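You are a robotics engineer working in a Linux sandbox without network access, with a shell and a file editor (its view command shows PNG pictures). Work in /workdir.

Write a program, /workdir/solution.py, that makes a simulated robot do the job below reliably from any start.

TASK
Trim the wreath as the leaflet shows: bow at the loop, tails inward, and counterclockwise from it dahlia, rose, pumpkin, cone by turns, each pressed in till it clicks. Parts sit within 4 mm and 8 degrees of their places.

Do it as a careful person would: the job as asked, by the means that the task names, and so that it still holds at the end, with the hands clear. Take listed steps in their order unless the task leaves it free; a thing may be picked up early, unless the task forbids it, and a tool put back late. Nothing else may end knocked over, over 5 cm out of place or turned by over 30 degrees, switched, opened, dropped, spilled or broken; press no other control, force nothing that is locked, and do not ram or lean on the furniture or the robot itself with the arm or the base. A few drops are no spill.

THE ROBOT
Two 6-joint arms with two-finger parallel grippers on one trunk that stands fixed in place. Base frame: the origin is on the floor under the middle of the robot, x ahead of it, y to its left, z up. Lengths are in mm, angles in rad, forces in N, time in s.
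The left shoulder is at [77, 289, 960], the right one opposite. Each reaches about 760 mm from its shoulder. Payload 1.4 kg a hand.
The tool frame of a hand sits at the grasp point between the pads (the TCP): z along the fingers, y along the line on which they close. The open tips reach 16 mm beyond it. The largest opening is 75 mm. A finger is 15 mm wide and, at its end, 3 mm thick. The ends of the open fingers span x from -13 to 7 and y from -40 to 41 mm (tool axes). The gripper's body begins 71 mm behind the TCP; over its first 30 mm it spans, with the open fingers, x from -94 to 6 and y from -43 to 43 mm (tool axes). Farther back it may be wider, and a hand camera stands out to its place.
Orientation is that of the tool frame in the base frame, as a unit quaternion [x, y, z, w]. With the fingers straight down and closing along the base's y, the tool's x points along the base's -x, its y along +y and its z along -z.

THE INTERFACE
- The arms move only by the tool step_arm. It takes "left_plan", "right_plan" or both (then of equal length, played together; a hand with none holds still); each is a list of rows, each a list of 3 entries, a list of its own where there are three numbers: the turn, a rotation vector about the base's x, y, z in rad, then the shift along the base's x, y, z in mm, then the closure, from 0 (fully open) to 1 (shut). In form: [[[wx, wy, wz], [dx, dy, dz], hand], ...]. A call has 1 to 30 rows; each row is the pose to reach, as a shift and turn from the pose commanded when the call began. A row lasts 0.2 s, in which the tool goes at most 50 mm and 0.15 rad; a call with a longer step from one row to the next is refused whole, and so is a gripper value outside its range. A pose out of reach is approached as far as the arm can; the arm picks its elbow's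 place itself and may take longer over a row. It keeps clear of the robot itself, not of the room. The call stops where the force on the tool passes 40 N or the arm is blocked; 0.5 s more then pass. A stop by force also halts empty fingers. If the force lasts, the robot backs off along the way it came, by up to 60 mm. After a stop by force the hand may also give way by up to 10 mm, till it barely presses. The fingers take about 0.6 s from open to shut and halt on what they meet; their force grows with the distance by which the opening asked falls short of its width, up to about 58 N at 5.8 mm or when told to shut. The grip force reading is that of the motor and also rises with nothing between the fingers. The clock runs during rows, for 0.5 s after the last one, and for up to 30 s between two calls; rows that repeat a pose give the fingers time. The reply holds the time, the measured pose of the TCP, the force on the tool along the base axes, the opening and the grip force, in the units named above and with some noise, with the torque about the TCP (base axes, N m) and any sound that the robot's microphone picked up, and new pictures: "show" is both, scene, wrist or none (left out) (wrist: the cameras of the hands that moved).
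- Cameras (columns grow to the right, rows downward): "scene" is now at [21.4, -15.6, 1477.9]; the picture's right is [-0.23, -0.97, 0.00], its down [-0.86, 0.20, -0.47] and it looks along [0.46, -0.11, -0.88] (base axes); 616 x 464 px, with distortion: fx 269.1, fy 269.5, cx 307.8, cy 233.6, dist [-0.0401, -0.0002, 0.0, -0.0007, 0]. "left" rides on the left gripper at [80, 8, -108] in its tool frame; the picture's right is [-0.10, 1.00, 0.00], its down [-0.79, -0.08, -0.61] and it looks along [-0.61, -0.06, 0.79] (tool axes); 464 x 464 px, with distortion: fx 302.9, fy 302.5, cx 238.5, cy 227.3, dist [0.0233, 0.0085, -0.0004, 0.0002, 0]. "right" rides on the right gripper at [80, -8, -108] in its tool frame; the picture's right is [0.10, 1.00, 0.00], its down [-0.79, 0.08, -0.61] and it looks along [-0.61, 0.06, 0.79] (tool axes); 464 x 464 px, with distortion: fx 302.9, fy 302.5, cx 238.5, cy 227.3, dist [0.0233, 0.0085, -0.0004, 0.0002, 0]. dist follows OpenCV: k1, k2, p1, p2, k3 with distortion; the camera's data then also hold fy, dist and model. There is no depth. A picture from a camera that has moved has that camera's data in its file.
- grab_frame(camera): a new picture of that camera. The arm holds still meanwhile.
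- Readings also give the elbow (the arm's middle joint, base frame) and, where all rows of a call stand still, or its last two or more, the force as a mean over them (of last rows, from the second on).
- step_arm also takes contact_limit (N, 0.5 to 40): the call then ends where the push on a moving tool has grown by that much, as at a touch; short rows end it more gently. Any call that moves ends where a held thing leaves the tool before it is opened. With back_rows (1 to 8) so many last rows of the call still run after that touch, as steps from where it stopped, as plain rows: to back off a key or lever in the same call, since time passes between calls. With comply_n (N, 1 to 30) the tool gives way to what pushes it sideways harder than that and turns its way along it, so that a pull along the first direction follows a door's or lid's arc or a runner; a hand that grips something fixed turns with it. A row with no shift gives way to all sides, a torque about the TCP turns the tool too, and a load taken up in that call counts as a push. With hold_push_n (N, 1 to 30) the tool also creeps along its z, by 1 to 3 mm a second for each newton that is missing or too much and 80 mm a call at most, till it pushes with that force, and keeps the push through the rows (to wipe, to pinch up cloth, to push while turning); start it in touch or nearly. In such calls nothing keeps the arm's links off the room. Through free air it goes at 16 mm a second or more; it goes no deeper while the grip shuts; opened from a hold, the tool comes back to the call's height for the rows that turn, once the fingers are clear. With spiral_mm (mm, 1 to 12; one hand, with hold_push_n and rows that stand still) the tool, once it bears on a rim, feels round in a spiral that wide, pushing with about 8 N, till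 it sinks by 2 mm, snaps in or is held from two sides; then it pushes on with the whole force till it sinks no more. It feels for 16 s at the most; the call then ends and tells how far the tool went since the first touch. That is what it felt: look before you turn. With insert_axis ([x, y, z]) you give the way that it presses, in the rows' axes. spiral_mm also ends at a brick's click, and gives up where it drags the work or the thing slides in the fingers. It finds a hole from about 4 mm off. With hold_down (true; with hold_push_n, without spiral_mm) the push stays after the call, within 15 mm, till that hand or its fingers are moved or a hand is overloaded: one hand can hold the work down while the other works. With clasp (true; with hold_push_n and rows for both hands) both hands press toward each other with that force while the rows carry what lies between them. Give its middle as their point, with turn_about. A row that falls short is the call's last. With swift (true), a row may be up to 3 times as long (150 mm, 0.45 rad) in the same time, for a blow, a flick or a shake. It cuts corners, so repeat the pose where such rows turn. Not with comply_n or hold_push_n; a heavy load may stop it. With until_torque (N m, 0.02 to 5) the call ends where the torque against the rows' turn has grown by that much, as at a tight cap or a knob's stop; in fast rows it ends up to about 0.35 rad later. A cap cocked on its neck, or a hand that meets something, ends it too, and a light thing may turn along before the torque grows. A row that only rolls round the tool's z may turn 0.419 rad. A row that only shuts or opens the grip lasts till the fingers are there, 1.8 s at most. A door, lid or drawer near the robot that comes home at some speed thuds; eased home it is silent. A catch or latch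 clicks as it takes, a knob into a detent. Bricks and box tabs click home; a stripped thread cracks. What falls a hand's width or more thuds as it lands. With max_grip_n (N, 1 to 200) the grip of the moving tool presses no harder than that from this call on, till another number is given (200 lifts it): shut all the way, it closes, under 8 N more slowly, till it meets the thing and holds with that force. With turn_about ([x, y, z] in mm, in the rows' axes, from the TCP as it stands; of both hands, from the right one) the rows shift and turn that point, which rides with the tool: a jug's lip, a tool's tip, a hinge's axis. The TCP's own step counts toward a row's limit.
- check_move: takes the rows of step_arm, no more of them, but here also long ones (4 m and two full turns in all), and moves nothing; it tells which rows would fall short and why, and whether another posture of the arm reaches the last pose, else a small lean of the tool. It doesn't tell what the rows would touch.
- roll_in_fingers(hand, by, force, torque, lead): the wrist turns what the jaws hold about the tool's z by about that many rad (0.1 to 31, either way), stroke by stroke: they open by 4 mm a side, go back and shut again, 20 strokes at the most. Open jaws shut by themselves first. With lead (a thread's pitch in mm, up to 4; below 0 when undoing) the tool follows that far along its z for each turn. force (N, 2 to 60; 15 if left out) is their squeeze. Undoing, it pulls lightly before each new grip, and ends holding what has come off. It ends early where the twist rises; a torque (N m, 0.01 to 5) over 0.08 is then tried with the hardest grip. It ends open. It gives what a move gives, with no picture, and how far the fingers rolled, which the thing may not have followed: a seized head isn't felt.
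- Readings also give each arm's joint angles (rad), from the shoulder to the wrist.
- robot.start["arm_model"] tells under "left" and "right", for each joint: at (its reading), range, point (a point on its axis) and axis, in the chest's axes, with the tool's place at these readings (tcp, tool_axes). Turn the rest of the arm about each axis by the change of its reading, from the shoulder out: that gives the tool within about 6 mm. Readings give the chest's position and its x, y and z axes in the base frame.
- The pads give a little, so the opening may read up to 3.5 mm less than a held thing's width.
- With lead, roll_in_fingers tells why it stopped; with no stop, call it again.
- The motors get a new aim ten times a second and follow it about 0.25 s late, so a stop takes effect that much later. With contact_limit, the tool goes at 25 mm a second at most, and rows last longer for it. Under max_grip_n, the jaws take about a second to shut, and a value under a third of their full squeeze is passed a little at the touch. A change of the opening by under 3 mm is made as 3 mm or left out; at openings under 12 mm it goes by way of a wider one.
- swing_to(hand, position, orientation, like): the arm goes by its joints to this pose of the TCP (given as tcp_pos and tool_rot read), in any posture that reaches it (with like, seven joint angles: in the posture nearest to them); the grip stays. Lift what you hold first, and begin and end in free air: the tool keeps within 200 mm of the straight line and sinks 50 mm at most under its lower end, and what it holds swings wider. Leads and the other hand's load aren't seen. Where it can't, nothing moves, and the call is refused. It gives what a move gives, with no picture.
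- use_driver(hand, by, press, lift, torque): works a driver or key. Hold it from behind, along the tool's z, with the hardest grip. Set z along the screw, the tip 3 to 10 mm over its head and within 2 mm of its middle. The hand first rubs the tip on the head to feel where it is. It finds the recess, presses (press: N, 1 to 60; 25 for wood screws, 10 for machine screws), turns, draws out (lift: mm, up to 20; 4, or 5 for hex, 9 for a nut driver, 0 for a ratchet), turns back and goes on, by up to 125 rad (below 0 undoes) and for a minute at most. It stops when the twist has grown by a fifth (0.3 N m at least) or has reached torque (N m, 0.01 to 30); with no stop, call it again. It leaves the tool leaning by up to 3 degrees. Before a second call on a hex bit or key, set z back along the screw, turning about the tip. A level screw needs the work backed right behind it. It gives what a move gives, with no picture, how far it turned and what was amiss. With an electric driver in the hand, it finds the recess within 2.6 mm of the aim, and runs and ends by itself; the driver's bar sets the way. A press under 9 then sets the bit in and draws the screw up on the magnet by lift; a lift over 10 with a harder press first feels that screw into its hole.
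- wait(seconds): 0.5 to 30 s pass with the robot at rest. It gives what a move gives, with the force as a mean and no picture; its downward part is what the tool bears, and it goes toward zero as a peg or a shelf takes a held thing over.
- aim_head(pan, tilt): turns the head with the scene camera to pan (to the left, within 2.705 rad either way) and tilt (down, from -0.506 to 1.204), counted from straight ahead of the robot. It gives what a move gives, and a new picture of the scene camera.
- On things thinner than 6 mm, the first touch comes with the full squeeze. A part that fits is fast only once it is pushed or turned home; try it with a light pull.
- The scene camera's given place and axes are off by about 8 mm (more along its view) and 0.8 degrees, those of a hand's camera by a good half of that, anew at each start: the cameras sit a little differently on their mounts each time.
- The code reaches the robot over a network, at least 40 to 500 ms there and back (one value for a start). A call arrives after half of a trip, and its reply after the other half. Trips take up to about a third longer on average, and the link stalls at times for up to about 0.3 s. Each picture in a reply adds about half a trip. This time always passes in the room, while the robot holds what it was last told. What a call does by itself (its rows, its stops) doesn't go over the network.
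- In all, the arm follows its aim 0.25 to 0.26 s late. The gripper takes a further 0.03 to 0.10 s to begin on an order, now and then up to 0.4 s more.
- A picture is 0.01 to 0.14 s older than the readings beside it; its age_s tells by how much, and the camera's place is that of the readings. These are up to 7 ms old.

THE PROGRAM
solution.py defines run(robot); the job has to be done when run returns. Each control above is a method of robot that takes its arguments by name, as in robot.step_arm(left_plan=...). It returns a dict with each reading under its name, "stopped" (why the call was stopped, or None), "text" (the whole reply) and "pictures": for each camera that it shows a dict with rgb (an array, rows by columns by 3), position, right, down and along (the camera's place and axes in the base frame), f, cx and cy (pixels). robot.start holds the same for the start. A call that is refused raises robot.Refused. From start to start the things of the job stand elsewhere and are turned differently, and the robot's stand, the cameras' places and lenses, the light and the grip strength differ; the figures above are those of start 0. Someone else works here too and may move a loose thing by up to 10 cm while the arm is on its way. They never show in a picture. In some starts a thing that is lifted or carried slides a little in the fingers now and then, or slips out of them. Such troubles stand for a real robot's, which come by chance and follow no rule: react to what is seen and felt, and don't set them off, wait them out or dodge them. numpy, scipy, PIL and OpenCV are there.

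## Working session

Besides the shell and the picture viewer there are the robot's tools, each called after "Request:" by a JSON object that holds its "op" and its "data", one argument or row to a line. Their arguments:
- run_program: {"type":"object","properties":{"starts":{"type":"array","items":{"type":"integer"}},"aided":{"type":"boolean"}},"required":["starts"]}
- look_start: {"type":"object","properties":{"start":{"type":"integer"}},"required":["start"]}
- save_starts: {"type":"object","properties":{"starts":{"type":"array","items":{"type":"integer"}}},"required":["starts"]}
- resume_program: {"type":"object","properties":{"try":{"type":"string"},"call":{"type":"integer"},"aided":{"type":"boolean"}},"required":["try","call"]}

Start 0 reads:
clock: 0.0
left_tcp_pos: [318.5, 94.4, 959.3]
left_tool_rot: [0.003, 1.0, -0.002, -0.003]
left_wrist_force: [0.1, 0.4, -0.6]
left_wrist_torque: [0.02, 0.01, -0.01]
left_width: 75.0
left_grasp_force: 0.3
left_joint angles: [0.595, 0.365, 0.0, 1.475, 1.306, 1.564, 0.59]
left_elbow: [155.0, 235.8, 1207.2]
right_tcp_pos: [244.2, -486.4, 958.3]
right_tool_rot: [-0.001, 1.0, -0.004, -0.002]
right_wrist_force: [0.4, 0.6, 0.0]
right_wrist_torque: [0.0, 0.0, -0.03]
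right_width: 75.0
right_grasp_force: 0.0
right_joint angles: [-0.679, 0.086, 0.0, 1.822, 1.23, 1.58, -0.681]
right_elbow: [93.1, -327.1, 1222.9]
chest position: [0.1, -0.2, 960.2]
chest axes: [[1.0, -0.0002, 0.0], [0.0002, 1.0, 0.0], [0.0, 0.0, 1.0]]
head pan, tilt: [-0.227, 1.084]
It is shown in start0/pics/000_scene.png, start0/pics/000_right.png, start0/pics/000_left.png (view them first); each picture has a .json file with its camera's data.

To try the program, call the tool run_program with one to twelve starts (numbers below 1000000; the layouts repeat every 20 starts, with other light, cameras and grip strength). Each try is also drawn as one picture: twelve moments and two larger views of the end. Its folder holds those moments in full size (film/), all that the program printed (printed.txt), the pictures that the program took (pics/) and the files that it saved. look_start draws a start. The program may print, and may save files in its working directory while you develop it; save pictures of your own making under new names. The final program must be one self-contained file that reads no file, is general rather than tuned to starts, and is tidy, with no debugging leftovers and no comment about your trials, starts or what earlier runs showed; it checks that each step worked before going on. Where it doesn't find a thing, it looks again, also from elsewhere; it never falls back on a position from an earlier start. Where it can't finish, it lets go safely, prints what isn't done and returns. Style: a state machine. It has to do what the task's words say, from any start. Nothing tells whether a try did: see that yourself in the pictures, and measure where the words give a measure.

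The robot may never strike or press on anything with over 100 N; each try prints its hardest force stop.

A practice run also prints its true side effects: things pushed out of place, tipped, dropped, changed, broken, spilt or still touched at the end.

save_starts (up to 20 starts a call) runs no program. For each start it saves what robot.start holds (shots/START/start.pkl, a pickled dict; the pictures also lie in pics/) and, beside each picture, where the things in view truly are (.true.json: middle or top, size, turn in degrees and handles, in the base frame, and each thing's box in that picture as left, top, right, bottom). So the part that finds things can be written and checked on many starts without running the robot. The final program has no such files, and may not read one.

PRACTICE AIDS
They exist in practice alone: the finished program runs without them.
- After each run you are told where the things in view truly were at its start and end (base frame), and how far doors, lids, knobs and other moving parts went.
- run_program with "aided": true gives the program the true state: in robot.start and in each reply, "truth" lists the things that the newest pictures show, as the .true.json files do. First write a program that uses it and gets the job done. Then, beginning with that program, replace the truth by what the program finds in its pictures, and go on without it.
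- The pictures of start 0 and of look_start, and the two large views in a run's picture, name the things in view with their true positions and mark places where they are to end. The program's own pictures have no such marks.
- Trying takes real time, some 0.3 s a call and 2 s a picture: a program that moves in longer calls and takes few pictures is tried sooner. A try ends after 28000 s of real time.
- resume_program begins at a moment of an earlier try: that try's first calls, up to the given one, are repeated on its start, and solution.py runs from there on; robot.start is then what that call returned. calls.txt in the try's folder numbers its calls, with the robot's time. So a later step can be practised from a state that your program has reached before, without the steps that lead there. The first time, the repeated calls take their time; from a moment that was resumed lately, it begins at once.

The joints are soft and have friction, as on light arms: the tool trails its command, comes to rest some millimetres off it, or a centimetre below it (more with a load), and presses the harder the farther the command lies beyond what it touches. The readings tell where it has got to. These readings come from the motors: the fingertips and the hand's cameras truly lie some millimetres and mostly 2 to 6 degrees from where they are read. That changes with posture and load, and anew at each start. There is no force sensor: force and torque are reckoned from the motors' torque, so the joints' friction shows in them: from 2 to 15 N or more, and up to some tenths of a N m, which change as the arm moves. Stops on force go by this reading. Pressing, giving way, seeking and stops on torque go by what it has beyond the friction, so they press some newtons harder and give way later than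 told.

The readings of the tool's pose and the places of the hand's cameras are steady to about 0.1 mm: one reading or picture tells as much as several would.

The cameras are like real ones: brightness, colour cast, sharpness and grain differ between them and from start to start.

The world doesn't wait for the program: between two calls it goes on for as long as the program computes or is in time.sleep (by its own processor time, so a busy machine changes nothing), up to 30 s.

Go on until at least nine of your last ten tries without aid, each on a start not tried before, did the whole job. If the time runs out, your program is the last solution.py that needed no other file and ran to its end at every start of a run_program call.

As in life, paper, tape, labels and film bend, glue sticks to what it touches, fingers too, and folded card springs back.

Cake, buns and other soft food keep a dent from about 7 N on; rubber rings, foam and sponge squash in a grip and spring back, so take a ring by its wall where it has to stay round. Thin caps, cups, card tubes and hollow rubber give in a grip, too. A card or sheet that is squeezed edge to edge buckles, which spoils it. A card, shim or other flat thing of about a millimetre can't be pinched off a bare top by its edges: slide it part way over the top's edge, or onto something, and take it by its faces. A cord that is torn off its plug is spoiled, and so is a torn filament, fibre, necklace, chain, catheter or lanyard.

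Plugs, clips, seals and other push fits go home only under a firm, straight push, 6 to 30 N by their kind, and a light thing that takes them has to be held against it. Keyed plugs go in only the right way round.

```bash
cd /workdir; ls -laR . | head -50; cat start0/pics/*.json | head -150; nproc; free -g; python3 -V; pip list 2>/dev/null
```

```text
.:
total 16
drwxr-xr-x  4 agent agent 4096 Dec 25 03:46 .
drwxr-xr-x 22 root  root  4096 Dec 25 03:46 ..
drwxr-xr-x  2 agent agent 4096 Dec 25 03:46 pics
drwxr-xr-x  3 agent agent 4096 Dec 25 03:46 start0

./pics:
total 8
drwxr-xr-x 2 agent agent 4096 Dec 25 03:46 .
drwxr-xr-x 4 agent agent 4096 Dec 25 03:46 ..

./start0:
total 12
drwxr-xr-x 3 agent agent 4096 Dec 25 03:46 .
drwxr-xr-x 4 agent agent 4096 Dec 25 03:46 ..
drwxr-xr-x 2 agent agent 4096 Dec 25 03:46 pics

./start0/pics:
total 1012
drwxr-xr-x 2 agent agent   4096 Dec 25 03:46 .
drwxr-xr-x 3 agent agent   4096 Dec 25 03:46 ..
-rw-r--r-- 1 agent agent    275 Jan  1  1970 000_left.json
-rw-r--r-- 1 agent agent 308143 Jan  1  1970 000_left.png
-rw-r--r-- 1 agent agent    275 Jan  1  1970 000_right.json
-rw-r--r-- 1 agent agent 307059 Jan  1  1970 000_right.png
-rw-r--r-- 1 agent agent    273 Jan  1  1970 000_scene.json
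-rw-r--r-- 1 agent agent 396325 Jan  1  1970 000_scene.png
{"position": [240.0, 102.7, 1067.6], "right": [0.1018, 0.9948, -0.0052], "down": [0.7908, -0.0777, 0.6071], "along": [0.6035, -0.066, -0.7946], "f": 302.9, "cx": 238.5, "cy": 227.3, "fy": 302.5, "dist": [0.0233, 0.0085, -0.0004, 0.0002, 0], "model": "radial", "age_s": 0.027}{"position": [164.0, -493.0, 1066.7], "right": [-0.0984, 0.9951, -0.0095], "down": [0.7896, 0.0839, 0.6079], "along": [0.6056, 0.0524, -0.794], "f": 302.9, "cx": 238.5, "cy": 227.3, "fy": 302.5, "dist": [0.0233, 0.0085, -0.0004, 0.0002, 0], "model": "radial", "age_s": 0.045}{"position": [21.4, -15.6, 1477.9], "right": [-0.2255, -0.9743, 0.0], "down": [-0.8608, 0.1992, -0.4684], "along": [0.4564, -0.1056, -0.8835], "f": 269.1, "cx": 307.8, "cy": 233.6, "fy": 269.5, "dist": [-0.0401, -0.0002, 0.0, -0.0007, 0], "model": "radial", "age_s": 0.047}2
               total        used        free      shared  buff/cache   available
Mem:               3           0           3           0           0           3
Swap:              0           0           0
Python 3.13.15
```

View /workdir/start0/pics/000_scene.png

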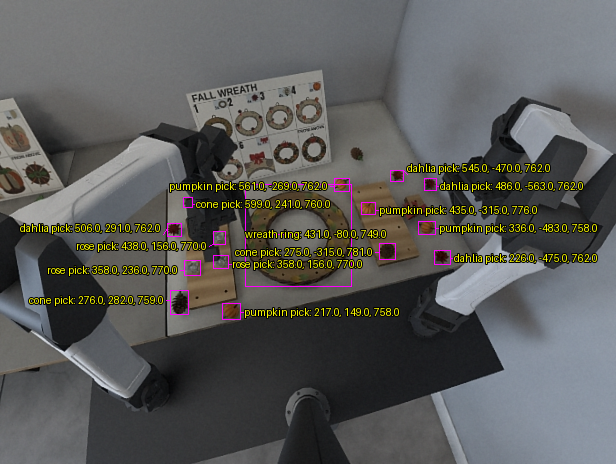

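View /workdir/start0/pics/000_right.png

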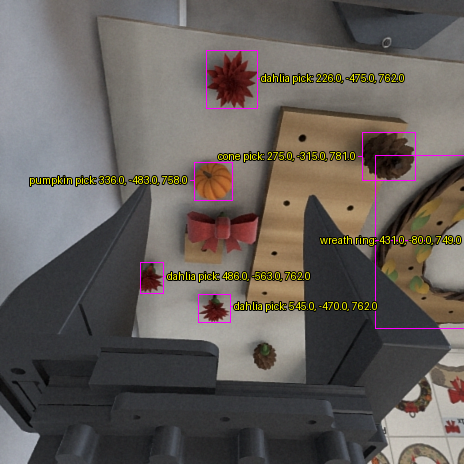

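View /workdir/start0/pics/000_left.png

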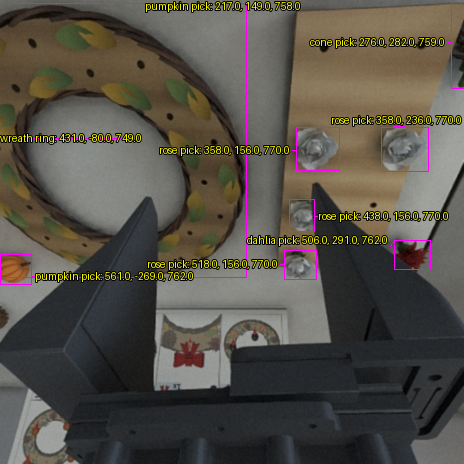

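Request:
{"op": "save_starts", "data": {
  "starts": [0,1,2,3,4,5,6,7,8,9,10,11,12,13,14,15,16,17,18,19]
}}

```text
shots/0: start.pkl, pics/000_scene.true.json, pics/000_right.true.json, pics/000_left.true.json
shots/1: start.pkl, pics/000_scene.true.json, pics/000_right.true.json, pics/000_left.true.json
shots/2: start.pkl, pics/000_scene.true.json, pics/000_right.true.json, pics/000_left.true.json
shots/3: start.pkl, pics/000_scene.true.json, pics/000_right.true.json, pics/000_left.true.json
shots/4: start.pkl, pics/000_scene.true.json, pics/000_right.true.json, pics/000_left.true.json
shots/5: start.pkl, pics/000_scene.true.json, pics/000_right.true.json, pics/000_left.true.json
shots/6: start.pkl, pics/000_scene.true.json, pics/000_right.true.json, pics/000_left.true.json
shots/7: start.pkl, pics/000_scene.true.json, pics/000_right.true.json, pics/000_left.true.json
shots/8: start.pkl, pics/000_scene.true.json, pics/000_right.true.json, pics/000_left.true.json
shots/9: start.pkl, pics/000_scene.true.json, pics/000_right.true.json, pics/000_left.true.json
shots/10: start.pkl, pics/000_scene.true.json, pics/000_right.true.json, pics/000_left.true.json
shots/11: start.pkl, pics/000_scene.true.json, pics/000_right.true.json, pics/000_left.true.json
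shots/12: start.pkl, pics/000_scene.true.json, pics/000_right.true.json, pics/000_left.true.json
shots/13: start.pkl, pics/000_scene.true.json, pics/000_right.true.json, pics/000_left.true.json
shots/14: start.pkl, pics/000_scene.true.json, pics/000_right.true.json, pics/000_left.true.json
shots/15: start.pkl, pics/000_scene.true.json, pics/000_right.true.json, pics/000_left.true.json
shots/16: start.pkl, pics/000_scene.true.json, pics/000_right.true.json, pics/000_left.true.json
shots/17: start.pkl, pics/000_scene.true.json, pics/000_right.true.json, pics/000_left.true.json
shots/18: start.pkl, pics/000_scene.true.json, pics/000_right.true.json, pics/000_left.true.json
shots/19: start.pkl, pics/000_scene.true.json, pics/000_right.true.json, pics/000_left.true.json
```

Request:
{"op": "look_start", "data": {
  "start": 1
}}

```text
clock: 0.0
left_tcp_pos: [334.7, 210.6, 958.4]
left_tool_rot: [0.0, 1.0, 0.002, 0.0]
left_wrist_force: [0.3, 0.2, -0.1]
left_wrist_torque: [-0.01, 0.02, -0.02]
left_width: 74.9
left_grasp_force: 0.0
left_joint angles: [0.276, 0.229, 0.0, 1.656, 1.258, 1.574, 0.276]
left_elbow: [136.9, 278.1, 1217.1]
right_tcp_pos: [309.9, -124.0, 981.7]
right_tool_rot: [0.0, 1.0, 0.004, 0.002]
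right_wrist_force: [0.2, -0.1, 0.3]
right_wrist_torque: [0.02, 0.0, 0.0]
right_width: 74.9
right_grasp_force: 0.1
right_joint angles: [0.538, 0.264, 0.0, 1.518, 1.353, 1.566, 0.536]
right_elbow: [136.0, -255.2, 1214.9]
chest position: [0.1, 0.2, 960.0]
chest axes: [[1.0, -0.0002, 0.0], [0.0002, 1.0, 0.0], [0.0, 0.0, 1.0]]
head pan, tilt: [-0.063, 1.045]
pictures: runs/002_start1/pics/000_scene.png, runs/002_start1/pics/000_right.png, runs/002_start1/pics/000_left.png
```

View /workdir/runs/002_start1/pics/000_scene.png

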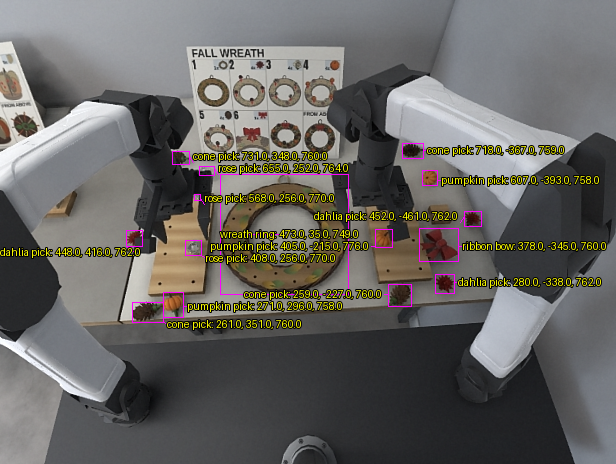

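```bash
cd /workdir; mkdir -p tmp; cat > tmp/tab.py <<'E'
import json,pickle
for s in range(20):
    T={}
    for c in ('scene','left','right'):
        for t in json.load(open(f'shots/{s}/pics/000_{c}.true.json'))['things']:
            T[(t['name'],tuple(t['centre']))]=t
    st=pickle.load(open(f'shots/{s}/start.pkl','rb'))
    print('==',s,len(T),st['left_tcp_pos'],st['right_tcp_pos'],st['head pan, tilt'])
    if s<7:
      for k in sorted(T):
        t=T[k]; print('  ',t['name'],t['centre'],t['size'],t['yaw'],t['tilt'],t['foot_top_z'],{a:b for a,b in t.items() if a not in('name','centre','size','yaw','tilt','foot_top_z','box')})
E
python3 tmp/tab.py
python3 -c "
import cv2
for c in ('scene','left','right'):
    im=cv2.imread(f'shots/0/pics/000_{c}.png'); cv2.imwrite(f'tmp/{c}.png',cv2.resize(im,None,fx=2.3,fy=2.3,interpolation=cv2.INTER_CUBIC))
"
```

```text
== 0 16 [318.5, 94.4, 959.3] [244.2, -486.4, 958.3] [-0.227, 1.084]
   cone pick [275.0, -315.0, 781.0] [44.0, 44.0, 71.0] -90.0 0 [746.0, 817.0] {}
   cone pick [276.0, 282.0, 759.0] [44.0, 44.0, 71.0] -78.0 82 [724.0, 794.0] {}
   cone pick [599.0, 241.0, 760.0] [44.0, 44.0, 71.0] -53.0 92 [728.0, 792.0] {}
   dahlia pick [226.0, -475.0, 762.0] [49.0, 47.0, 43.0] 166.0 0 [740.0, 783.0] {}
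   dahlia pick [486.0, -563.0, 762.0] [49.0, 47.0, 43.0] -58.0 0 [740.0, 783.0] {}
   dahlia pick [506.0, 291.0, 762.0] [49.0, 47.0, 43.0] -48.0 0 [740.0, 783.0] {}
   dahlia pick [545.0, -470.0, 762.0] [49.0, 47.0, 43.0] -161.0 0 [740.0, 783.0] {}
   pumpkin pick [217.0, 149.0, 758.0] [43.0, 44.0, 60.0] 118.0 60 [723.0, 793.0] {}
   pumpkin pick [336.0, -483.0, 758.0] [43.0, 44.0, 60.0] -30.0 57 [716.0, 800.0] {}
   pumpkin pick [435.0, -315.0, 776.0] [43.0, 44.0, 60.0] -90.0 0 [746.0, 806.0] {}
   pumpkin pick [561.0, -269.0, 762.0] [43.0, 44.0, 60.0] 54.0 112 [723.0, 800.0] {}
   rose pick [358.0, 156.0, 770.0] [40.0, 44.0, 48.0] -90.0 0 [746.0, 794.0] {}
   rose pick [358.0, 236.0, 770.0] [40.0, 44.0, 48.0] -90.0 0 [746.0, 794.0] {}
   rose pick [438.0, 156.0, 770.0] [40.0, 44.0, 48.0] -90.0 0 [746.0, 794.0] {}
   rose pick [518.0, 156.0, 770.0] [40.0, 44.0, 48.0] -90.0 0 [746.0, 794.0] {}
   wreath ring [431.0, -80.0, 749.0] [332.0, 374.0, 18.0] -90.0 0 [740.0, 758.0] {}
== 1 16 [334.7, 210.6, 958.4] [309.9, -124.0, 981.7] [-0.063, 1.045]
   cone pick [259.0, -227.0, 760.0] [44.0, 44.0, 71.0] -134.0 96 [726.0, 795.0] {}
   cone pick [261.0, 351.0, 760.0] [44.0, 44.0, 71.0] -163.0 92 [728.0, 792.0] {}
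   cone pick [718.0, -367.0, 759.0] [44.0, 44.0, 71.0] -161.0 82 [724.0, 794.0] {}
   cone pick [731.0, 348.0, 760.0] [44.0, 44.0, 71.0] -8.0 96 [726.0, 795.0] {}
   dahlia pick [280.0, -338.0, 762.0] [49.0, 47.0, 43.0] -32.0 0 [740.0, 783.0] {}
   dahlia pick [448.0, 416.0, 762.0] [49.0, 47.0, 43.0] 9.0 0 [740.0, 783.0] {}
   dahlia pick [452.0, -461.0, 762.0] [49.0, 47.0, 43.0] 33.0 0 [740.0, 783.0] {}
   pumpkin pick [271.0, 296.0, 758.0] [43.0, 44.0, 60.0] 92.0 59 [718.0, 798.0] {}
   pumpkin pick [405.0, -215.0, 776.0] [43.0, 44.0, 60.0] -90.0 0 [746.0, 806.0] {}
   pumpkin pick [607.0, -393.0, 758.0] [43.0, 44.0, 60.0] -148.0 60 [720.0, 796.0] {}
   pumpkin pick [684.0, -238.0, 758.0] [43.0, 44.0, 60.0] -134.0 57 [716.0, 800.0] {}
   ribbon bow [378.0, -345.0, 760.0] [84.0, 69.0, 42.0] -159.0 2 [738.0, 783.0] {}
   rose pick [408.0, 256.0, 770.0] [40.0, 44.0, 48.0] -90.0 0 [746.0, 794.0] {}
   rose pick [568.0, 256.0, 770.0] [40.0, 44.0, 48.0] -90.0 0 [746.0, 794.0] {}
   rose pick [655.0, 252.0, 764.0] [40.0, 44.0, 48.0] -177.0 0 [740.0, 788.0] {}
   wreath ring [473.0, 35.0, 749.0] [332.0, 374.0, 18.0] -91.0 0 [740.0, 758.0] {}
== 2 16 [306.8, 129.6, 1000.2] [342.6, -192.9, 958.6] [-0.072, 1.093]
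   cone pick [239.0, 381.0, 762.0] [44.0, 44.0, 71.0] -172.0 98 [731.0, 792.0] {}
   cone pick [401.0, -466.0, 760.0] [44.0, 44.0, 71.0] -31.0 89 [728.0, 791.0] {}
   cone pick [561.0, 356.0, 760.0] [44.0, 44.0, 71.0] 147.0 89 [728.0, 791.0] {}
   cone pick [649.0, -330.0, 760.0] [44.0, 44.0, 71.0] -10.0 89 [728.0, 791.0] {}
   dahlia pick [254.0, -413.0, 762.0] [49.0, 47.0, 43.0] 8.0 0 [740.0, 783.0] {}
   dahlia pick [267.0, -336.0, 762.0] [49.0, 47.0, 43.0] -72.0 0 [740.0, 783.0] {}
   dahlia pick [436.0, 334.0, 768.0] [49.0, 47.0, 43.0] -90.0 0 [746.0, 789.0] {}
   pumpkin pick [275.0, 255.0, 776.0] [43.0, 44.0, 60.0] -90.0 0 [746.0, 806.0] {}
   pumpkin pick [355.0, -215.0, 776.0] [43.0, 44.0, 60.0] -90.0 0 [746.0, 806.0] {}
   pumpkin pick [464.0, -453.0, 758.0] [43.0, 44.0, 60.0] 165.0 57 [716.0, 800.0] {}
   pumpkin pick [601.0, -262.0, 758.0] [43.0, 44.0, 60.0] -98.0 60 [720.0, 796.0] {}
   ribbon bow [420.0, -341.0, 760.0] [84.0, 69.0, 42.0] 106.0 3 [737.0, 784.0] {}
   rose pick [354.0, 388.0, 764.0] [40.0, 44.0, 48.0] 46.0 0 [740.0, 788.0] {}
   rose pick [358.0, 256.0, 770.0] [40.0, 44.0, 48.0] -90.0 0 [746.0, 794.0] {}
   rose pick [504.0, 383.0, 764.0] [40.0, 44.0, 48.0] 147.0 0 [740.0, 788.0] {}
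   wreath ring [440.0, 11.0, 749.0] [332.0, 374.0, 18.0] -96.0 0 [740.0, 758.0] {}
== 3 16 [351.6, 179.9, 958.8] [265.9, -61.7, 958.7] [-0.038, 1.11]
   cone pick [210.0, 319.0, 760.0] [44.0, 44.0, 71.0] -146.0 96 [726.0, 795.0] {}
   cone pick [275.0, -215.0, 781.0] [44.0, 44.0, 71.0] -90.0 0 [746.0, 817.0] {}
   cone pick [435.0, -295.0, 781.0] [44.0, 44.0, 71.0] -90.0 0 [746.0, 817.0] {}
   cone pick [557.0, 412.0, 759.0] [44.0, 44.0, 71.0] 16.0 82 [724.0, 794.0] {}
   dahlia pick [253.0, -389.0, 762.0] [49.0, 47.0, 43.0] 53.0 0 [740.0, 783.0] {}
   dahlia pick [343.0, -342.0, 754.0] [49.0, 47.0, 43.0] 83.0 58 [720.0, 789.0] {}
   dahlia pick [564.0, -220.0, 752.0] [49.0, 47.0, 43.0] -65.0 59 [712.0, 792.0] {}
   dahlia pick [569.0, 294.0, 762.0] [49.0, 47.0, 43.0] 12.0 0 [740.0, 783.0] {}
   pumpkin pick [211.0, 262.0, 762.0] [43.0, 44.0, 60.0] 103.0 136 [721.0, 803.0] {}
   pumpkin pick [343.0, -153.0, 762.0] [43.0, 44.0, 60.0] 131.0 112 [724.0, 799.0] {}
   ribbon bow [366.0, -425.0, 753.0] [84.0, 69.0, 42.0] -27.0 25 [720.0, 787.0] {}
   rose pick [317.0, 412.0, 751.0] [40.0, 44.0, 48.0] -111.0 68 [717.0, 786.0] {}
   rose pick [358.0, 256.0, 770.0] [40.0, 44.0, 48.0] -90.0 0 [746.0, 794.0] {}
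   rose pick [427.0, 416.0, 764.0] [40.0, 44.0, 48.0] 178.0 0 [740.0, 788.0] {}
   rose pick [438.0, 256.0, 770.0] [40.0, 44.0, 48.0] -90.0 0 [746.0, 794.0] {}
   wreath ring [431.0, 20.0, 749.0] [332.0, 374.0, 18.0] -90.0 0 [740.0, 758.0] {}
== 4 16 [269.3, 452.8, 984.7] [285.1, -173.8, 995.1] [-0.115, 0.991]
   cone pick [352.0, -415.0, 760.0] [44.0, 44.0, 71.0] -111.0 89 [728.0, 791.0] {}
   cone pick [482.0, 367.0, 760.0] [44.0, 44.0, 71.0] 21.0 96 [726.0, 795.0] {}
   cone pick [485.0, -345.0, 781.0] [44.0, 44.0, 71.0] -90.0 0 [746.0, 817.0] {}
   cone pick [565.0, 285.0, 781.0] [44.0, 44.0, 71.0] -90.0 0 [746.0, 817.0] {}
   cream pumpkin slat [605.0, 613.0, 817.0] [82.0, 6.0, 141.0] 0.0 0 [747.0, 888.0] {}
   dahlia pick [375.0, -466.0, 762.0] [49.0, 47.0, 43.0] 180.0 0 [740.0, 783.0] {}
   dahlia pick [486.0, 284.0, 768.0] [49.0, 47.0, 43.0] -90.0 0 [746.0, 789.0] {}
   pumpkin pick [275.0, -400.0, 758.0] [43.0, 44.0, 60.0] 14.0 57 [716.0, 800.0] {}
   pumpkin pick [325.0, 205.0, 776.0] [43.0, 44.0, 60.0] -90.0 0 [746.0, 806.0] {}
   pumpkin pick [405.0, -265.0, 776.0] [43.0, 44.0, 60.0] -90.0 0 [746.0, 806.0] {}
   ribbon bow [476.0, -476.0, 760.0] [84.0, 69.0, 42.0] 154.0 2 [738.0, 783.0] {}
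   rose pick [292.0, 362.0, 764.0] [40.0, 44.0, 48.0] 111.0 0 [740.0, 788.0] {}
   rose pick [408.0, 206.0, 770.0] [40.0, 44.0, 48.0] -90.0 0 [746.0, 794.0] {}
   rose pick [581.0, 359.0, 764.0] [40.0, 44.0, 48.0] -24.0 0 [740.0, 788.0] {}
   rose pick [642.0, 252.0, 764.0] [40.0, 44.0, 48.0] -29.0 0 [740.0, 788.0] {}
   wreath ring [482.0, -26.0, 749.0] [332.0, 374.0, 18.0] -82.0 0 [740.0, 758.0] {}
== 5 16 [301.9, 137.3, 981.3] [311.2, -118.9, 959.0] [-0.035, 1.056]
   cone pick [272.0, 341.0, 762.0] [44.0, 44.0, 71.0] -88.0 98 [731.0, 792.0] {}
   cone pick [325.0, -215.0, 781.0] [44.0, 44.0, 71.0] -90.0 0 [746.0, 817.0] {}
   cone pick [642.0, -197.0, 760.0] [44.0, 44.0, 71.0] 126.0 89 [728.0, 791.0] {}
   cone pick [687.0, 376.0, 759.0] [44.0, 44.0, 71.0] 28.0 82 [724.0, 794.0] {}
   dahlia pick [330.0, -332.0, 762.0] [49.0, 47.0, 43.0] 114.0 0 [740.0, 783.0] {}
   dahlia pick [358.0, -419.0, 762.0] [49.0, 47.0, 43.0] 140.0 0 [740.0, 783.0] {}
   dahlia pick [360.0, 414.0, 762.0] [49.0, 47.0, 43.0] -88.0 0 [740.0, 783.0] {}
   dahlia pick [566.0, -296.0, 768.0] [49.0, 47.0, 43.0] -90.0 0 [746.0, 789.0] {}
   pumpkin pick [271.0, 236.0, 762.0] [43.0, 44.0, 60.0] -145.0 124 [722.0, 801.0] {}
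   pumpkin pick [420.0, -416.0, 759.0] [43.0, 44.0, 60.0] -125.0 56 [722.0, 795.0] {}
   pumpkin pick [465.0, -444.0, 758.0] [43.0, 44.0, 60.0] 98.0 57 [716.0, 800.0] {}
   ribbon bow [628.0, -402.0, 753.0] [84.0, 69.0, 42.0] 2.0 25 [720.0, 787.0] {}
   rose pick [408.0, 336.0, 770.0] [40.0, 44.0, 48.0] -90.0 0 [746.0, 794.0] {}
   rose pick [488.0, 256.0, 770.0] [40.0, 44.0, 48.0] -90.0 0 [746.0, 794.0] {}
   rose pick [583.0, 422.0, 764.0] [40.0, 44.0, 48.0] -22.0 0 [740.0, 788.0] {}
   wreath ring [481.0, 20.0, 749.0] [332.0, 374.0, 18.0] -90.0 0 [740.0, 758.0] {}
== 6 16 [250.6, 105.7, 1022.8] [292.8, -159.7, 1010.3] [-0.101, 1.079]
   cone pick [275.0, -265.0, 781.0] [44.0, 44.0, 71.0] -90.0 0 [746.0, 817.0] {}
   cone pick [277.0, 356.0, 760.0] [44.0, 44.0, 71.0] 65.0 89 [728.0, 791.0] {}
   cone pick [587.0, 229.0, 760.0] [44.0, 44.0, 71.0] -57.0 89 [728.0, 791.0] {}
   dahlia pick [222.0, -380.0, 762.0] [49.0, 47.0, 43.0] -27.0 0 [740.0, 783.0] {}
   dahlia pick [315.0, -380.0, 762.0] [49.0, 47.0, 43.0] -55.0 0 [740.0, 783.0] {}
   dahlia pick [505.0, 319.0, 762.0] [49.0, 47.0, 43.0] -160.0 0 [740.0, 783.0] {}
   dahlia pick [564.0, -332.0, 754.0] [49.0, 47.0, 43.0] 98.0 60 [719.0, 788.0] {}
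   pumpkin pick [389.0, 398.0, 758.0] [43.0, 44.0, 60.0] 66.0 60 [720.0, 796.0] {}
   pumpkin pick [515.0, -265.0, 776.0] [43.0, 44.0, 60.0] -90.0 0 [746.0, 806.0] {}
   pumpkin pick [529.0, -405.0, 758.0] [43.0, 44.0, 60.0] 89.0 57 [716.0, 800.0] {}
   pumpkin pick [590.0, -263.0, 758.0] [43.0, 44.0, 60.0] 135.0 57 [716.0, 800.0] {}
   rose pick [236.0, 207.0, 764.0] [40.0, 44.0, 48.0] 172.0 0 [740.0, 788.0] {}
   rose pick [358.0, 206.0, 770.0] [40.0, 44.0, 48.0] -90.0 0 [746.0, 794.0] {}
   rose pick [438.0, 206.0, 770.0] [40.0, 44.0, 48.0] -90.0 0 [746.0, 794.0] {}
   rose pick [684.0, 212.0, 764.0] [40.0, 44.0, 48.0] 32.0 0 [740.0, 788.0] {}
   wreath ring [428.0, -5.0, 749.0] [332.0, 374.0, 18.0] -90.0 0 [740.0, 758.0] {}
== 7 16 [278.6, 572.3, 959.1] [322.4, -88.8, 959.0] [0.017, 0.942]
== 8 16 [287.0, 423.8, 988.4] [339.7, -200.1, 958.8] [-0.141, 1.1]
== 9 16 [277.9, 439.2, 1007.4] [335.4, -207.2, 958.9] [-0.052, 1.025]
== 10 16 [265.7, 454.2, 988.9] [302.3, -141.4, 959.0] [-0.075, 0.998]
== 11 16 [297.0, 258.9, 987.4] [263.8, -72.5, 993.0] [0.18, 1.091]
== 12 16 [324.8, 225.8, 958.6] [265.7, -61.8, 1012.9] [-0.017, 1.196]
== 13 16 [269.2, 458.0, 982.5] [344.6, -191.7, 958.4] [-0.094, 0.997]
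== 14 15 [302.8, 251.7, 958.8] [268.6, -52.9, 958.6] [0.127, 1.077]
== 15 16 [293.9, 158.2, 997.6] [261.5, -71.5, 1002.7] [-0.003, 1.04]
== 16 16 [283.3, 568.8, 959.9] [270.8, -44.0, 980.4] [0.072, 1.197]
== 17 16 [258.5, 466.2, 958.6] [305.9, -128.3, 958.5] [0.059, 1.068]
== 18 16 [307.4, 129.0, 959.3] [311.7, -118.4, 987.3] [0.031, 1.075]
== 19 16 [239.9, 487.1, 1021.5] [317.7, -97.7, 959.2] [-0.012, 0.958]
```

View /workdir/tmp/scene.png

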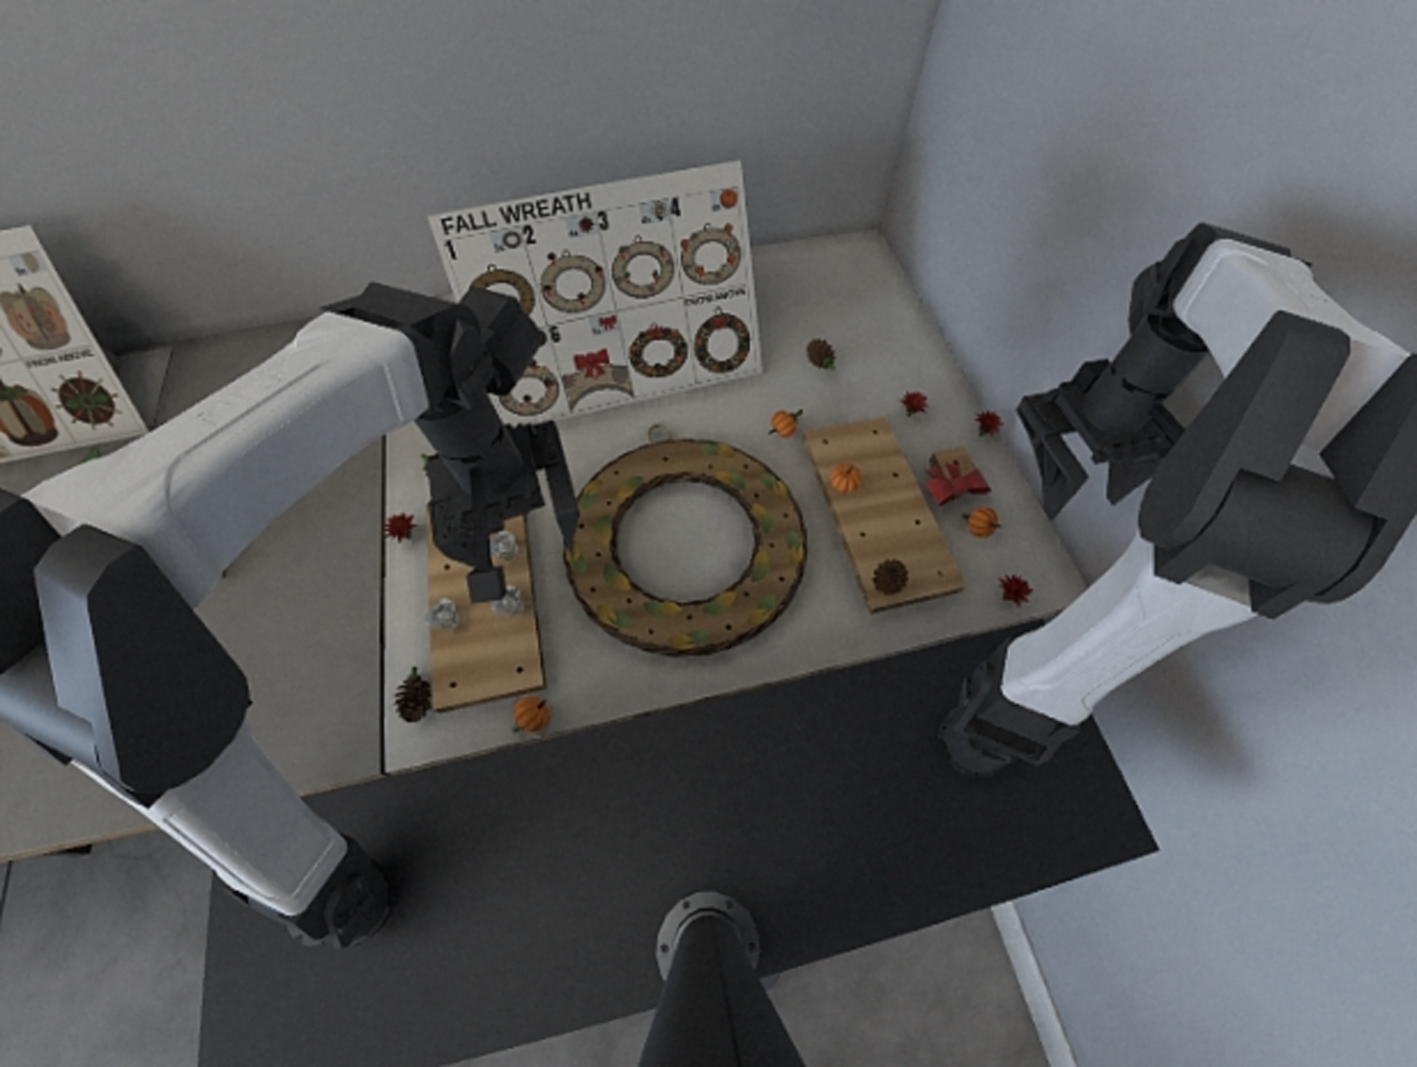

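View /workdir/tmp/right.png

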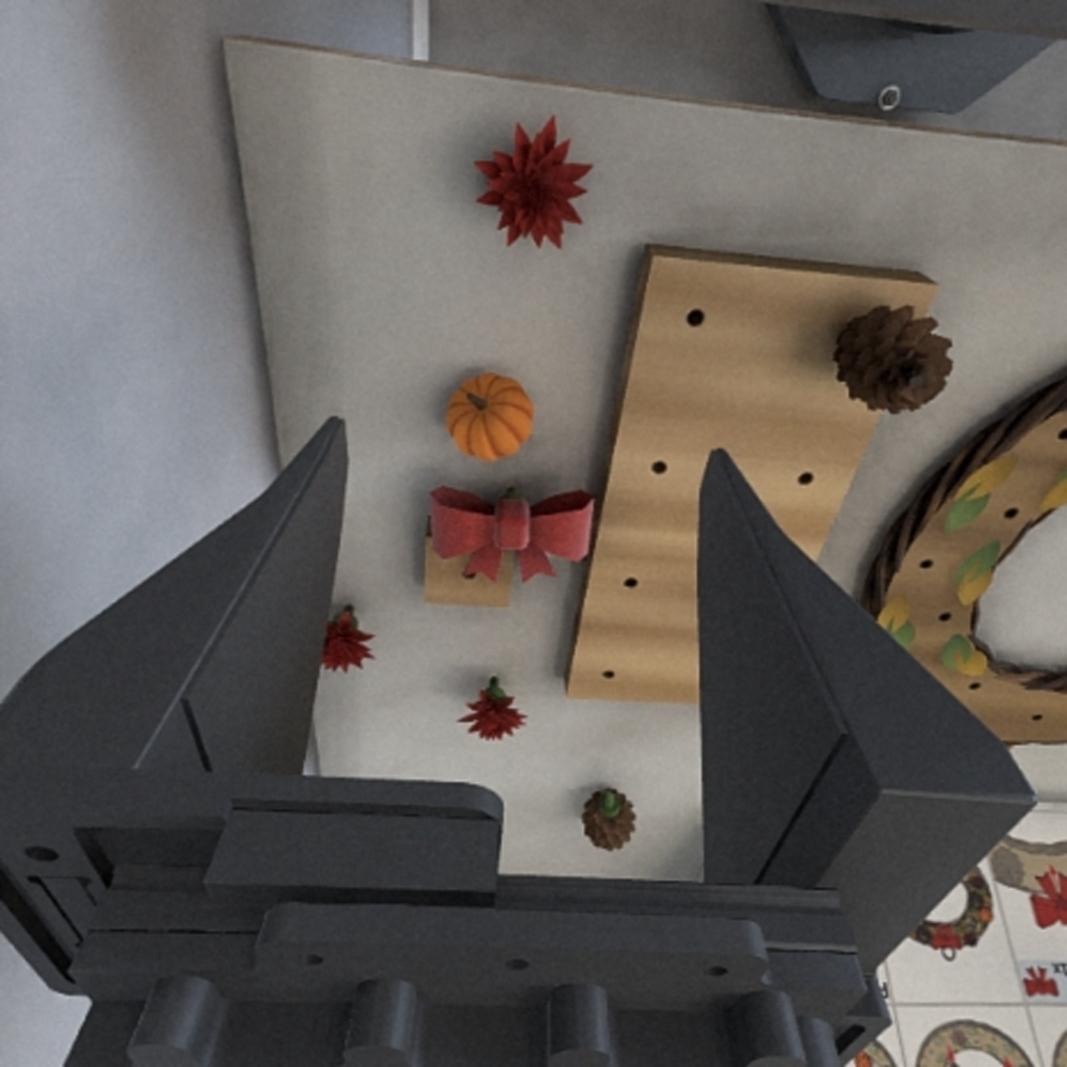

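```bash
cd /workdir
cat > tmp/base.py <<'E'
import numpy as np, pickle, os, time
from scipy.spatial.transform import Rotation as Rot
DOWN=np.diag([-1.,1,-1])
def Rz(a): return Rot.from_rotvec([0,0,a]).as_matrix()
def Ry(a): return Rot.from_rotvec([0,a,0]).as_matrix()
def Rx(a): return Rot.from_rotvec([a,0,0]).as_matrix()
LOG=[]
class B:
    def __init__(s,robot):
        s.r=robot; s.last=robot.start; s.grip={'left':0.,'right':0.}
    def pose(s,h):
        return np.array(s.last[h+'_tcp_pos']),Rot.from_quat(s.last[h+'_tool_rot']).as_matrix()
    def call(s,name,**k):
        r=getattr(s.r,name)(**k)
        if 'left_tcp_pos' in r: s.last=r
        LOG.append((name,k,r))
        return r
    def move(s,h,p,R,grip=None,step=40,show=None,**k):
        p0,R0=s.pose(h); d=np.array(p)-p0; w=Rot.from_matrix(R@R0.T).as_rotvec()
        if grip is not None: s.grip[h]=grip
        n=int(max(np.ceil(np.linalg.norm(d)/step),np.ceil(np.linalg.norm(w)/.13),1))
        rows=[[list(w*(i+1)/n),list(d*(i+1)/n),s.grip[h]] for i in range(n)]
        rows+=rows[-1:]
        if show: k['show']=show
        r=s.call('step_arm',**{h+'_plan':rows[:30]},**k)
        p1,R1=s.pose(h)
        print(h,'to',np.round(p),'err',np.round(p1-p,1),np.round(np.degrees(Rot.from_matrix(R1@R.T).as_rotvec()),1),r['stopped'],r[h+'_wrist_force'],r[h+'_joint angles'],r['clock'])
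        return r
    def look(s,c):
        return s.call('grab_frame',camera=c)
    def save(s):
        pickle.dump(LOG,open('log.pkl','wb'))
E
cat tmp/base.py > solution.py; cat >> solution.py <<'E'
def run(robot):
    b=B(robot)
    print(os.getcwd(), os.path.exists('/workdir/tmp/base.py'), [x for x in dir(robot) if not x.startswith('_')])
    print(robot.start.keys())
    b.move('left',[300,400,980],DOWN)
    r=b.look('scene'); print(r['text']); print(r.keys())
    b.move('right',[430,-150,980],DOWN)
    b.move('right',[520,-80,980],DOWN,show='wrist')
    b.move('right',[600,-80,900],Ry(-.5)@DOWN,show='wrist')
    b.move('right',[620,-150,900],Ry(-.5)@DOWN,show='wrist')
    b.move('right',[620,-10,900],Ry(-.5)@DOWN,show='wrist')
    b.move('right',[480,-80,980],Ry(.4)@DOWN,show='wrist')
    b.move('right',[480,-80,900],Ry(.4)@DOWN,show='wrist')
    b.move('right',[430,-440,900],DOWN)
    r=b.move('right',[430,-440,830],DOWN,show='wrist')
    print(r['text']); print(r.get('truth'))
    b.move('right',[430,-440,950],DOWN)
    r=b.call('aim_head',pan=-.1,tilt=.9)
    b.save()
E
```

```text
(no output)
```

Request:
{"op": "run_program", "data": {
  "starts": [0],
  "aided": true
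}}

```text
start 0: the program ran to its end; ended at 21 s after 13 calls; force stops 0; side effects: none; picture: runs/003_start0/film.png
truly, at the start (base frame, mm): wreath ring middle [431.0, -80.0, 749.0], turned -90.0 degrees; dahlia pick middle [486.0, -563.0, 762.0], turned -58.0 degrees; rose pick middle [358.0, 236.0, 770.0], turned -90.0 degrees; pumpkin pick middle [435.0, -315.0, 776.0], turned -90.0 degrees; cone pick middle [276.0, 282.0, 759.0], turned -78.0 degrees; dahlia pick middle [506.0, 291.0, 762.0], turned -48.0 degrees; rose pick middle [518.0, 156.0, 770.0], turned -90.0 degrees; pumpkin pick middle [336.0, -483.0, 758.0], turned -30.0 degrees; cone pick middle [275.0, -315.0, 781.0], turned -90.0 degrees; dahlia pick middle [545.0, -470.0, 762.0], turned -161.0 degrees; rose pick middle [438.0, 156.0, 770.0], turned -90.0 degrees; pumpkin pick middle [217.0, 149.0, 758.0], turned 118.0 degrees; cone pick middle [599.0, 241.0, 760.0], turned -53.0 degrees; dahlia pick middle [226.0, -475.0, 762.0], turned 166.0 degrees; rose pick middle [358.0, 156.0, 770.0], turned -90.0 degrees; pumpkin pick middle [561.0, -269.0, 762.0], turned 54.0 degrees
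truly, at the end (base frame, mm): wreath ring middle [431.0, -80.0, 749.0], turned -90.0 degrees; dahlia pick middle [486.0, -563.0, 762.0], turned -58.0 degrees; rose pick middle [358.0, 236.0, 770.0], turned -90.0 degrees; pumpkin pick middle [435.0, -315.0, 776.0], turned -90.0 degrees; cone pick middle [276.0, 282.0, 759.0], turned -78.0 degrees; dahlia pick middle [506.0, 291.0, 762.0], turned -48.0 degrees; rose pick middle [518.0, 156.0, 770.0], turned -90.0 degrees; pumpkin pick middle [336.0, -483.0, 758.0], turned -30.0 degrees; cone pick middle [275.0, -315.0, 781.0], turned -90.0 degrees; dahlia pick middle [545.0, -470.0, 762.0], turned -161.0 degrees; rose pick middle [438.0, 156.0, 770.0], turned -90.0 degrees; pumpkin pick middle [217.0, 149.0, 758.0], turned 118.0 degrees; cone pick middle [599.0, 241.0, 760.0], turned -53.0 degrees; rose pick middle [358.0, 156.0, 770.0], turned -90.0 degrees; pumpkin pick middle [561.0, -269.0, 762.0], turned 54.0 degrees; cone pick middle [678.0, -368.0, 760.0], turned -73.0 degrees
2]
chest axes: [[1.0, 0.0, 0.0], [0.0, 1.0, 0.0], [0.0, 0.0, 1.0]]
head pan, tilt: [-0.227, 1.084]
[{'name': 'wreath ring', 'centre': [431.0, -80.0, 749.0], 'size': [332.0, 374.0, 18.0], 'yaw': -90.0, 'tilt': 0, 'foot_top_z': [740.0, 758.0]}, {'name': 'dahlia pick', 'centre': [486.0, -563.0, 762.0], 'size': [49.0, 47.0, 43.0], 'yaw': -58.0, 'tilt': 0, 'foot_top_z': [740.0, 783.0]}, {'name': 'rose pick', 'centre': [358.0, 236.0, 770.0], 'size': [40.0, 44.0, 48.0], 'yaw': -90.0, 'tilt': 0, 'foot_top_z': [746.0, 794.0]}, {'name': 'pumpkin pick', 'centre': [435.0, -315.0, 776.0], 'size': [43.0, 44.0, 60.0], 'yaw': -90.0, 'tilt': 0, 'foot_top_z': [746.0, 806.0]}, {'name': 'cone pick', 'centre': [276.0, 282.0, 759.0], 'size': [44.0, 44.0, 71.0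], 'yaw': -78.0, 'tilt': 82, 'foot_top_z': [724.0, 794.0]}, {'name': 'dahlia pick', 'centre': [506.0, 291.0, 762.0], 'size': [49.0, 47.0, 43.0], 'yaw': -48.0, 'tilt': 0, 'foot_top_z': [740.0, 783.0]}, {'name': 'rose pick', 'centre': [518.0, 156.0, 770.0], 'size': [40.0, 44.0, 48.0], 'yaw': -90.0, 'tilt': 0, 'foot_top_z': [746.0, 794.0]}, {'name': 'pumpkin pick', 'centre': [336.0, -483.0, 758.0], 'size': [43.0, 44.0, 60.0], 'yaw': -30.0, 'tilt': 57, 'foot_top_z': [716.0, 800.0]}, {'name': 'cone pick', 'centre': [275.0, -315.0, 781.0], 'size': [44.0, 44.0, 71.0], 'yaw': -90.0, 'tilt': 0, 'foot_top_z': [746.0, 817.0]}, {'name': 'dahlia pick', 'centre': [545.0, -470.0, 762.0], 'size': [49.0, 47.0, 43.0], 'yaw': -161.0, 'tilt': 0, 'foot_top_z': [740.0, 783.0]}, {'name': 'rose pick', 'centre': [438.0, 156.0, 770.0], 'size': [40.0, 44.0, 48.0], 'yaw': -90.0, 'tilt': 0, 'foot_top_z': [746.0, 794.0]}, {'name': 'pumpkin pick', 'centre': [217.0, 149.0, 758.0], 'size': [43.0, 44.0, 60.0], 'yaw': 118.0, 'tilt': 60, 'foot_top_z': [723.0, 793.0]}, {'name': 'cone pick', 'centre': [599.0, 241.0, 760.0], 'size': [44.0, 44.0, 71.0], 'yaw': -53.0, 'tilt': 92, 'foot_top_z': [728.0, 792.0]}, {'name': 'dahlia pick', 'centre': [226.0, -475.0, 762.0], 'size': [49.0, 47.0, 43.0], 'yaw': 166.0, 'tilt': 0, 'foot_top_z': [740.0, 783.0]}, {'name': 'rose pick', 'centre': [358.0, 156.0, 770.0], 'size': [40.0, 44.0, 48.0], 'yaw': -90.0, 'tilt': 0, 'foot_top_z': [746.0, 794.0]}, {'name': 'pumpkin pick', 'centre': [561.0, -269.0, 762.0], 'size': [43.0, 44.0, 60.0], 'yaw': 54.0, 'tilt': 112, 'foot_top_z': [723.0, 800.0]}]
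right to [ 430 -440  950] err [-0.9  1.2 -1.3] [0.1 0.3 0.1] None [-0.8, 0.8, -0.3] [-0.323, 0.682, 0.0, 1.035, 1.431, 1.573, -0.325] 19.9
```

```bash
cd /workdir/runs/003_start0; ls . pics film; cut -c1-300 printed.txt | head -60; cat calls.txt | cut -c1-200
```

```text
.:
calls.txt
film
film.png
log.pkl
pics
printed.txt
solution.py

film:
00_0s.png
01_0s.png
02_3s.png
03_3s.png
04_9s.png
05_9s.png
06_16s.png
07_16s.png
08_21s.png
09_21s.png
10_21s.png
11_21s.png

pics:
000_left.json
000_left.png
000_right.json
000_right.png
000_scene.json
000_scene.png
002_scene.json
002_scene.png
004_right.json
004_right.png
005_right.json
005_right.png
007_right.json
007_right.png
008_right.json
008_right.png
009_right.json
009_right.png
010_right.json
010_right.png
013_right.json
013_right.png
015_scene.json
015_scene.png
/workdir/runs/003_start0 True ['Refused', 'start']
dict_keys(['stopped', 'text', 'clock', 'left_tcp_pos', 'left_tool_rot', 'left_wrist_force', 'left_wrist_torque', 'left_width', 'left_grasp_force', 'left_joint angles', 'left_elbow', 'right_tcp_pos', 'right_tool_rot', 'right_wrist_force', 'right_wrist_torque', 'right_width', 'right_grasp_force', 'rig
left to [300 400 980] err [-1.8  1.4  0.1] [0.5 0.3 0. ] None [-0.4, -0.5, -0.7] [-0.34, 0.106, 0.0, 1.714, 1.323, 1.58, -0.34] 2.5
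taken
dict_keys(['stopped', 'text', 'taken', 'truth', 'pictures'])
right to [ 430 -150  980] err [ 3.7 -5.  -0.9] [ 1.3 -2.7 -0.1] None [0.9, 0.8, 1.0] [0.332, 0.667, 0.0, 0.93, 1.494, 1.564, 0.335] 5.7
right to [520 -80 980] err [-83.9 -72.4  -2.8] [ 1.3 -2.9 -0.1] None [-0.6, -0.6, -0.7] [0.335, 0.679, 0.0, 0.916, 1.492, 1.566, 0.337] 6.7
right to [600 -80 900] err [-30.5 -15.1  13.4] [-0.4  5.2 -0.6] None [-0.8, -0.5, 0.2] [0.403, 1.164, 0.0, 0.29, 1.312, 1.738, 0.38] 8.7
right to [ 620 -150  900] err [-3.2  0.3 -5.2] [-0.7  0.9 -0.1] None [-0.4, 1.0, -0.3] [0.286, 1.169, 0.0, 0.38, 1.126, 1.714, 0.25] 10.4
right to [620 -10 900] err [ -18.4 -140.6  -29. ] [-2.1  5.3  0.2] None [-9.2, -3.1, -2.3] [0.293, 1.18, 0.0, 0.435, 1.145, 1.714, 0.253] 11.4
right to [480 -80 980] err [ 118.   -71.6 -113. ] [ -2.1 -44.9   1.1] None [-7.1, -2.8, -2.6] [0.293, 1.197, 0.0, 0.412, 1.171, 1.714, 0.255] 12.4
right to [480 -80 900] err [106.3 -73.3 -49. ] [ -2.9 -41.4   1.5] None [-12.9, -3.6, -3.0] [0.293, 1.227, 0.0, 0.408, 1.21, 1.712, 0.257] 13.4
right to [ 430 -440  900] err [27.1  8.8 49.1] [ 2.2 -9.5 -1.4] None [1.3, -0.5, 0.0] [-0.323, 0.62, 0.0, 1.117, 1.258, 1.484, -0.293] 16.4
right to [ 430 -440  830] err [ 0.6  1.5 -1.2] [ 0.3  0.2 -0.3] None [0.0, -0.1, 0.4] [-0.325, 0.752, 0.0, 1.396, 0.998, 1.567, -0.319] 18.1
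clock: 18.1
left_tcp_pos: [298.6, 401.3, 980.3]
left_tool_rot: [0.0, 1.0, 0.004, -0.002]
left_wrist_force: [-0.7, 0.2, -0.5]
left_wrist_torque: [0.0, -0.04, 0.03]
left_width: 75.0
left_grasp_force: 0.1
left_joint angles: [-0.34, 0.106, 0.0, 1.712, 1.323, 1.578, -0.34]
left_elbow: [104.8, 316.1, 1222.1]
right_tcp_pos: [430.6, -438.5, 828.8]
right_tool_rot: [0.003, 1.0, 0.003, -0.002]
right_wrist_force: [0.0, -0.1, 0.4]
right_wrist_torque: [0.02, 0.03, 0.0]
right_width: 75.0
right_grasp_force: 0.0
right_joint angles: [-0.325, 0.752, 0.0, 1.396, 0.998, 1.567, -0.319]
right_elbow: [250.0, -363.9, 1152.9]
right joints allow a turn about the tool's z of: [2.443, -1.745]
chest position: [0.1, -0.2, 960.2]
chest axes: [[1.0, 0.0, 0.0], [0.0, 1.0, 0.0], [0.0, 0.0, 1.0]]
head pan, tilt: [-0.227, 1.084]
[{'name': 'wreath ring', 'centre': [431.0, -80.0, 749.0], 'size': [332.0, 374.0, 18.0], 'yaw': -90.0, 'tilt': 0, 'foot_top_z': [740.0, 758.0]}, {'name': 'dahlia pick', 'centre': [486.0, -563.0, 762.0], 'size': [49.0, 47.0, 43.0], 'yaw': -58.0, 'tilt': 0, 'foot_top_z': [740.0, 783.0]}, {'name': 'rose
right to [ 430 -440  950] err [-0.9  1.2 -1.3] [0.1 0.3 0.1] None [-0.8, 0.8, -0.3] [-0.323, 0.682, 0.0, 1.035, 1.431, 1.573, -0.325] 19.9
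1 2.5 s step_arm
2 2.7 s grab_frame
3 5.7 s step_arm
4 6.7 s step_arm
5 8.7 s step_arm
6 10.4 s step_arm
7 11.4 s step_arm
8 12.4 s step_arm
9 13.4 s step_arm
10 16.4 s step_arm
11 18.1 s step_arm
12 19.9 s step_arm
13 21.2 s aim_head
```

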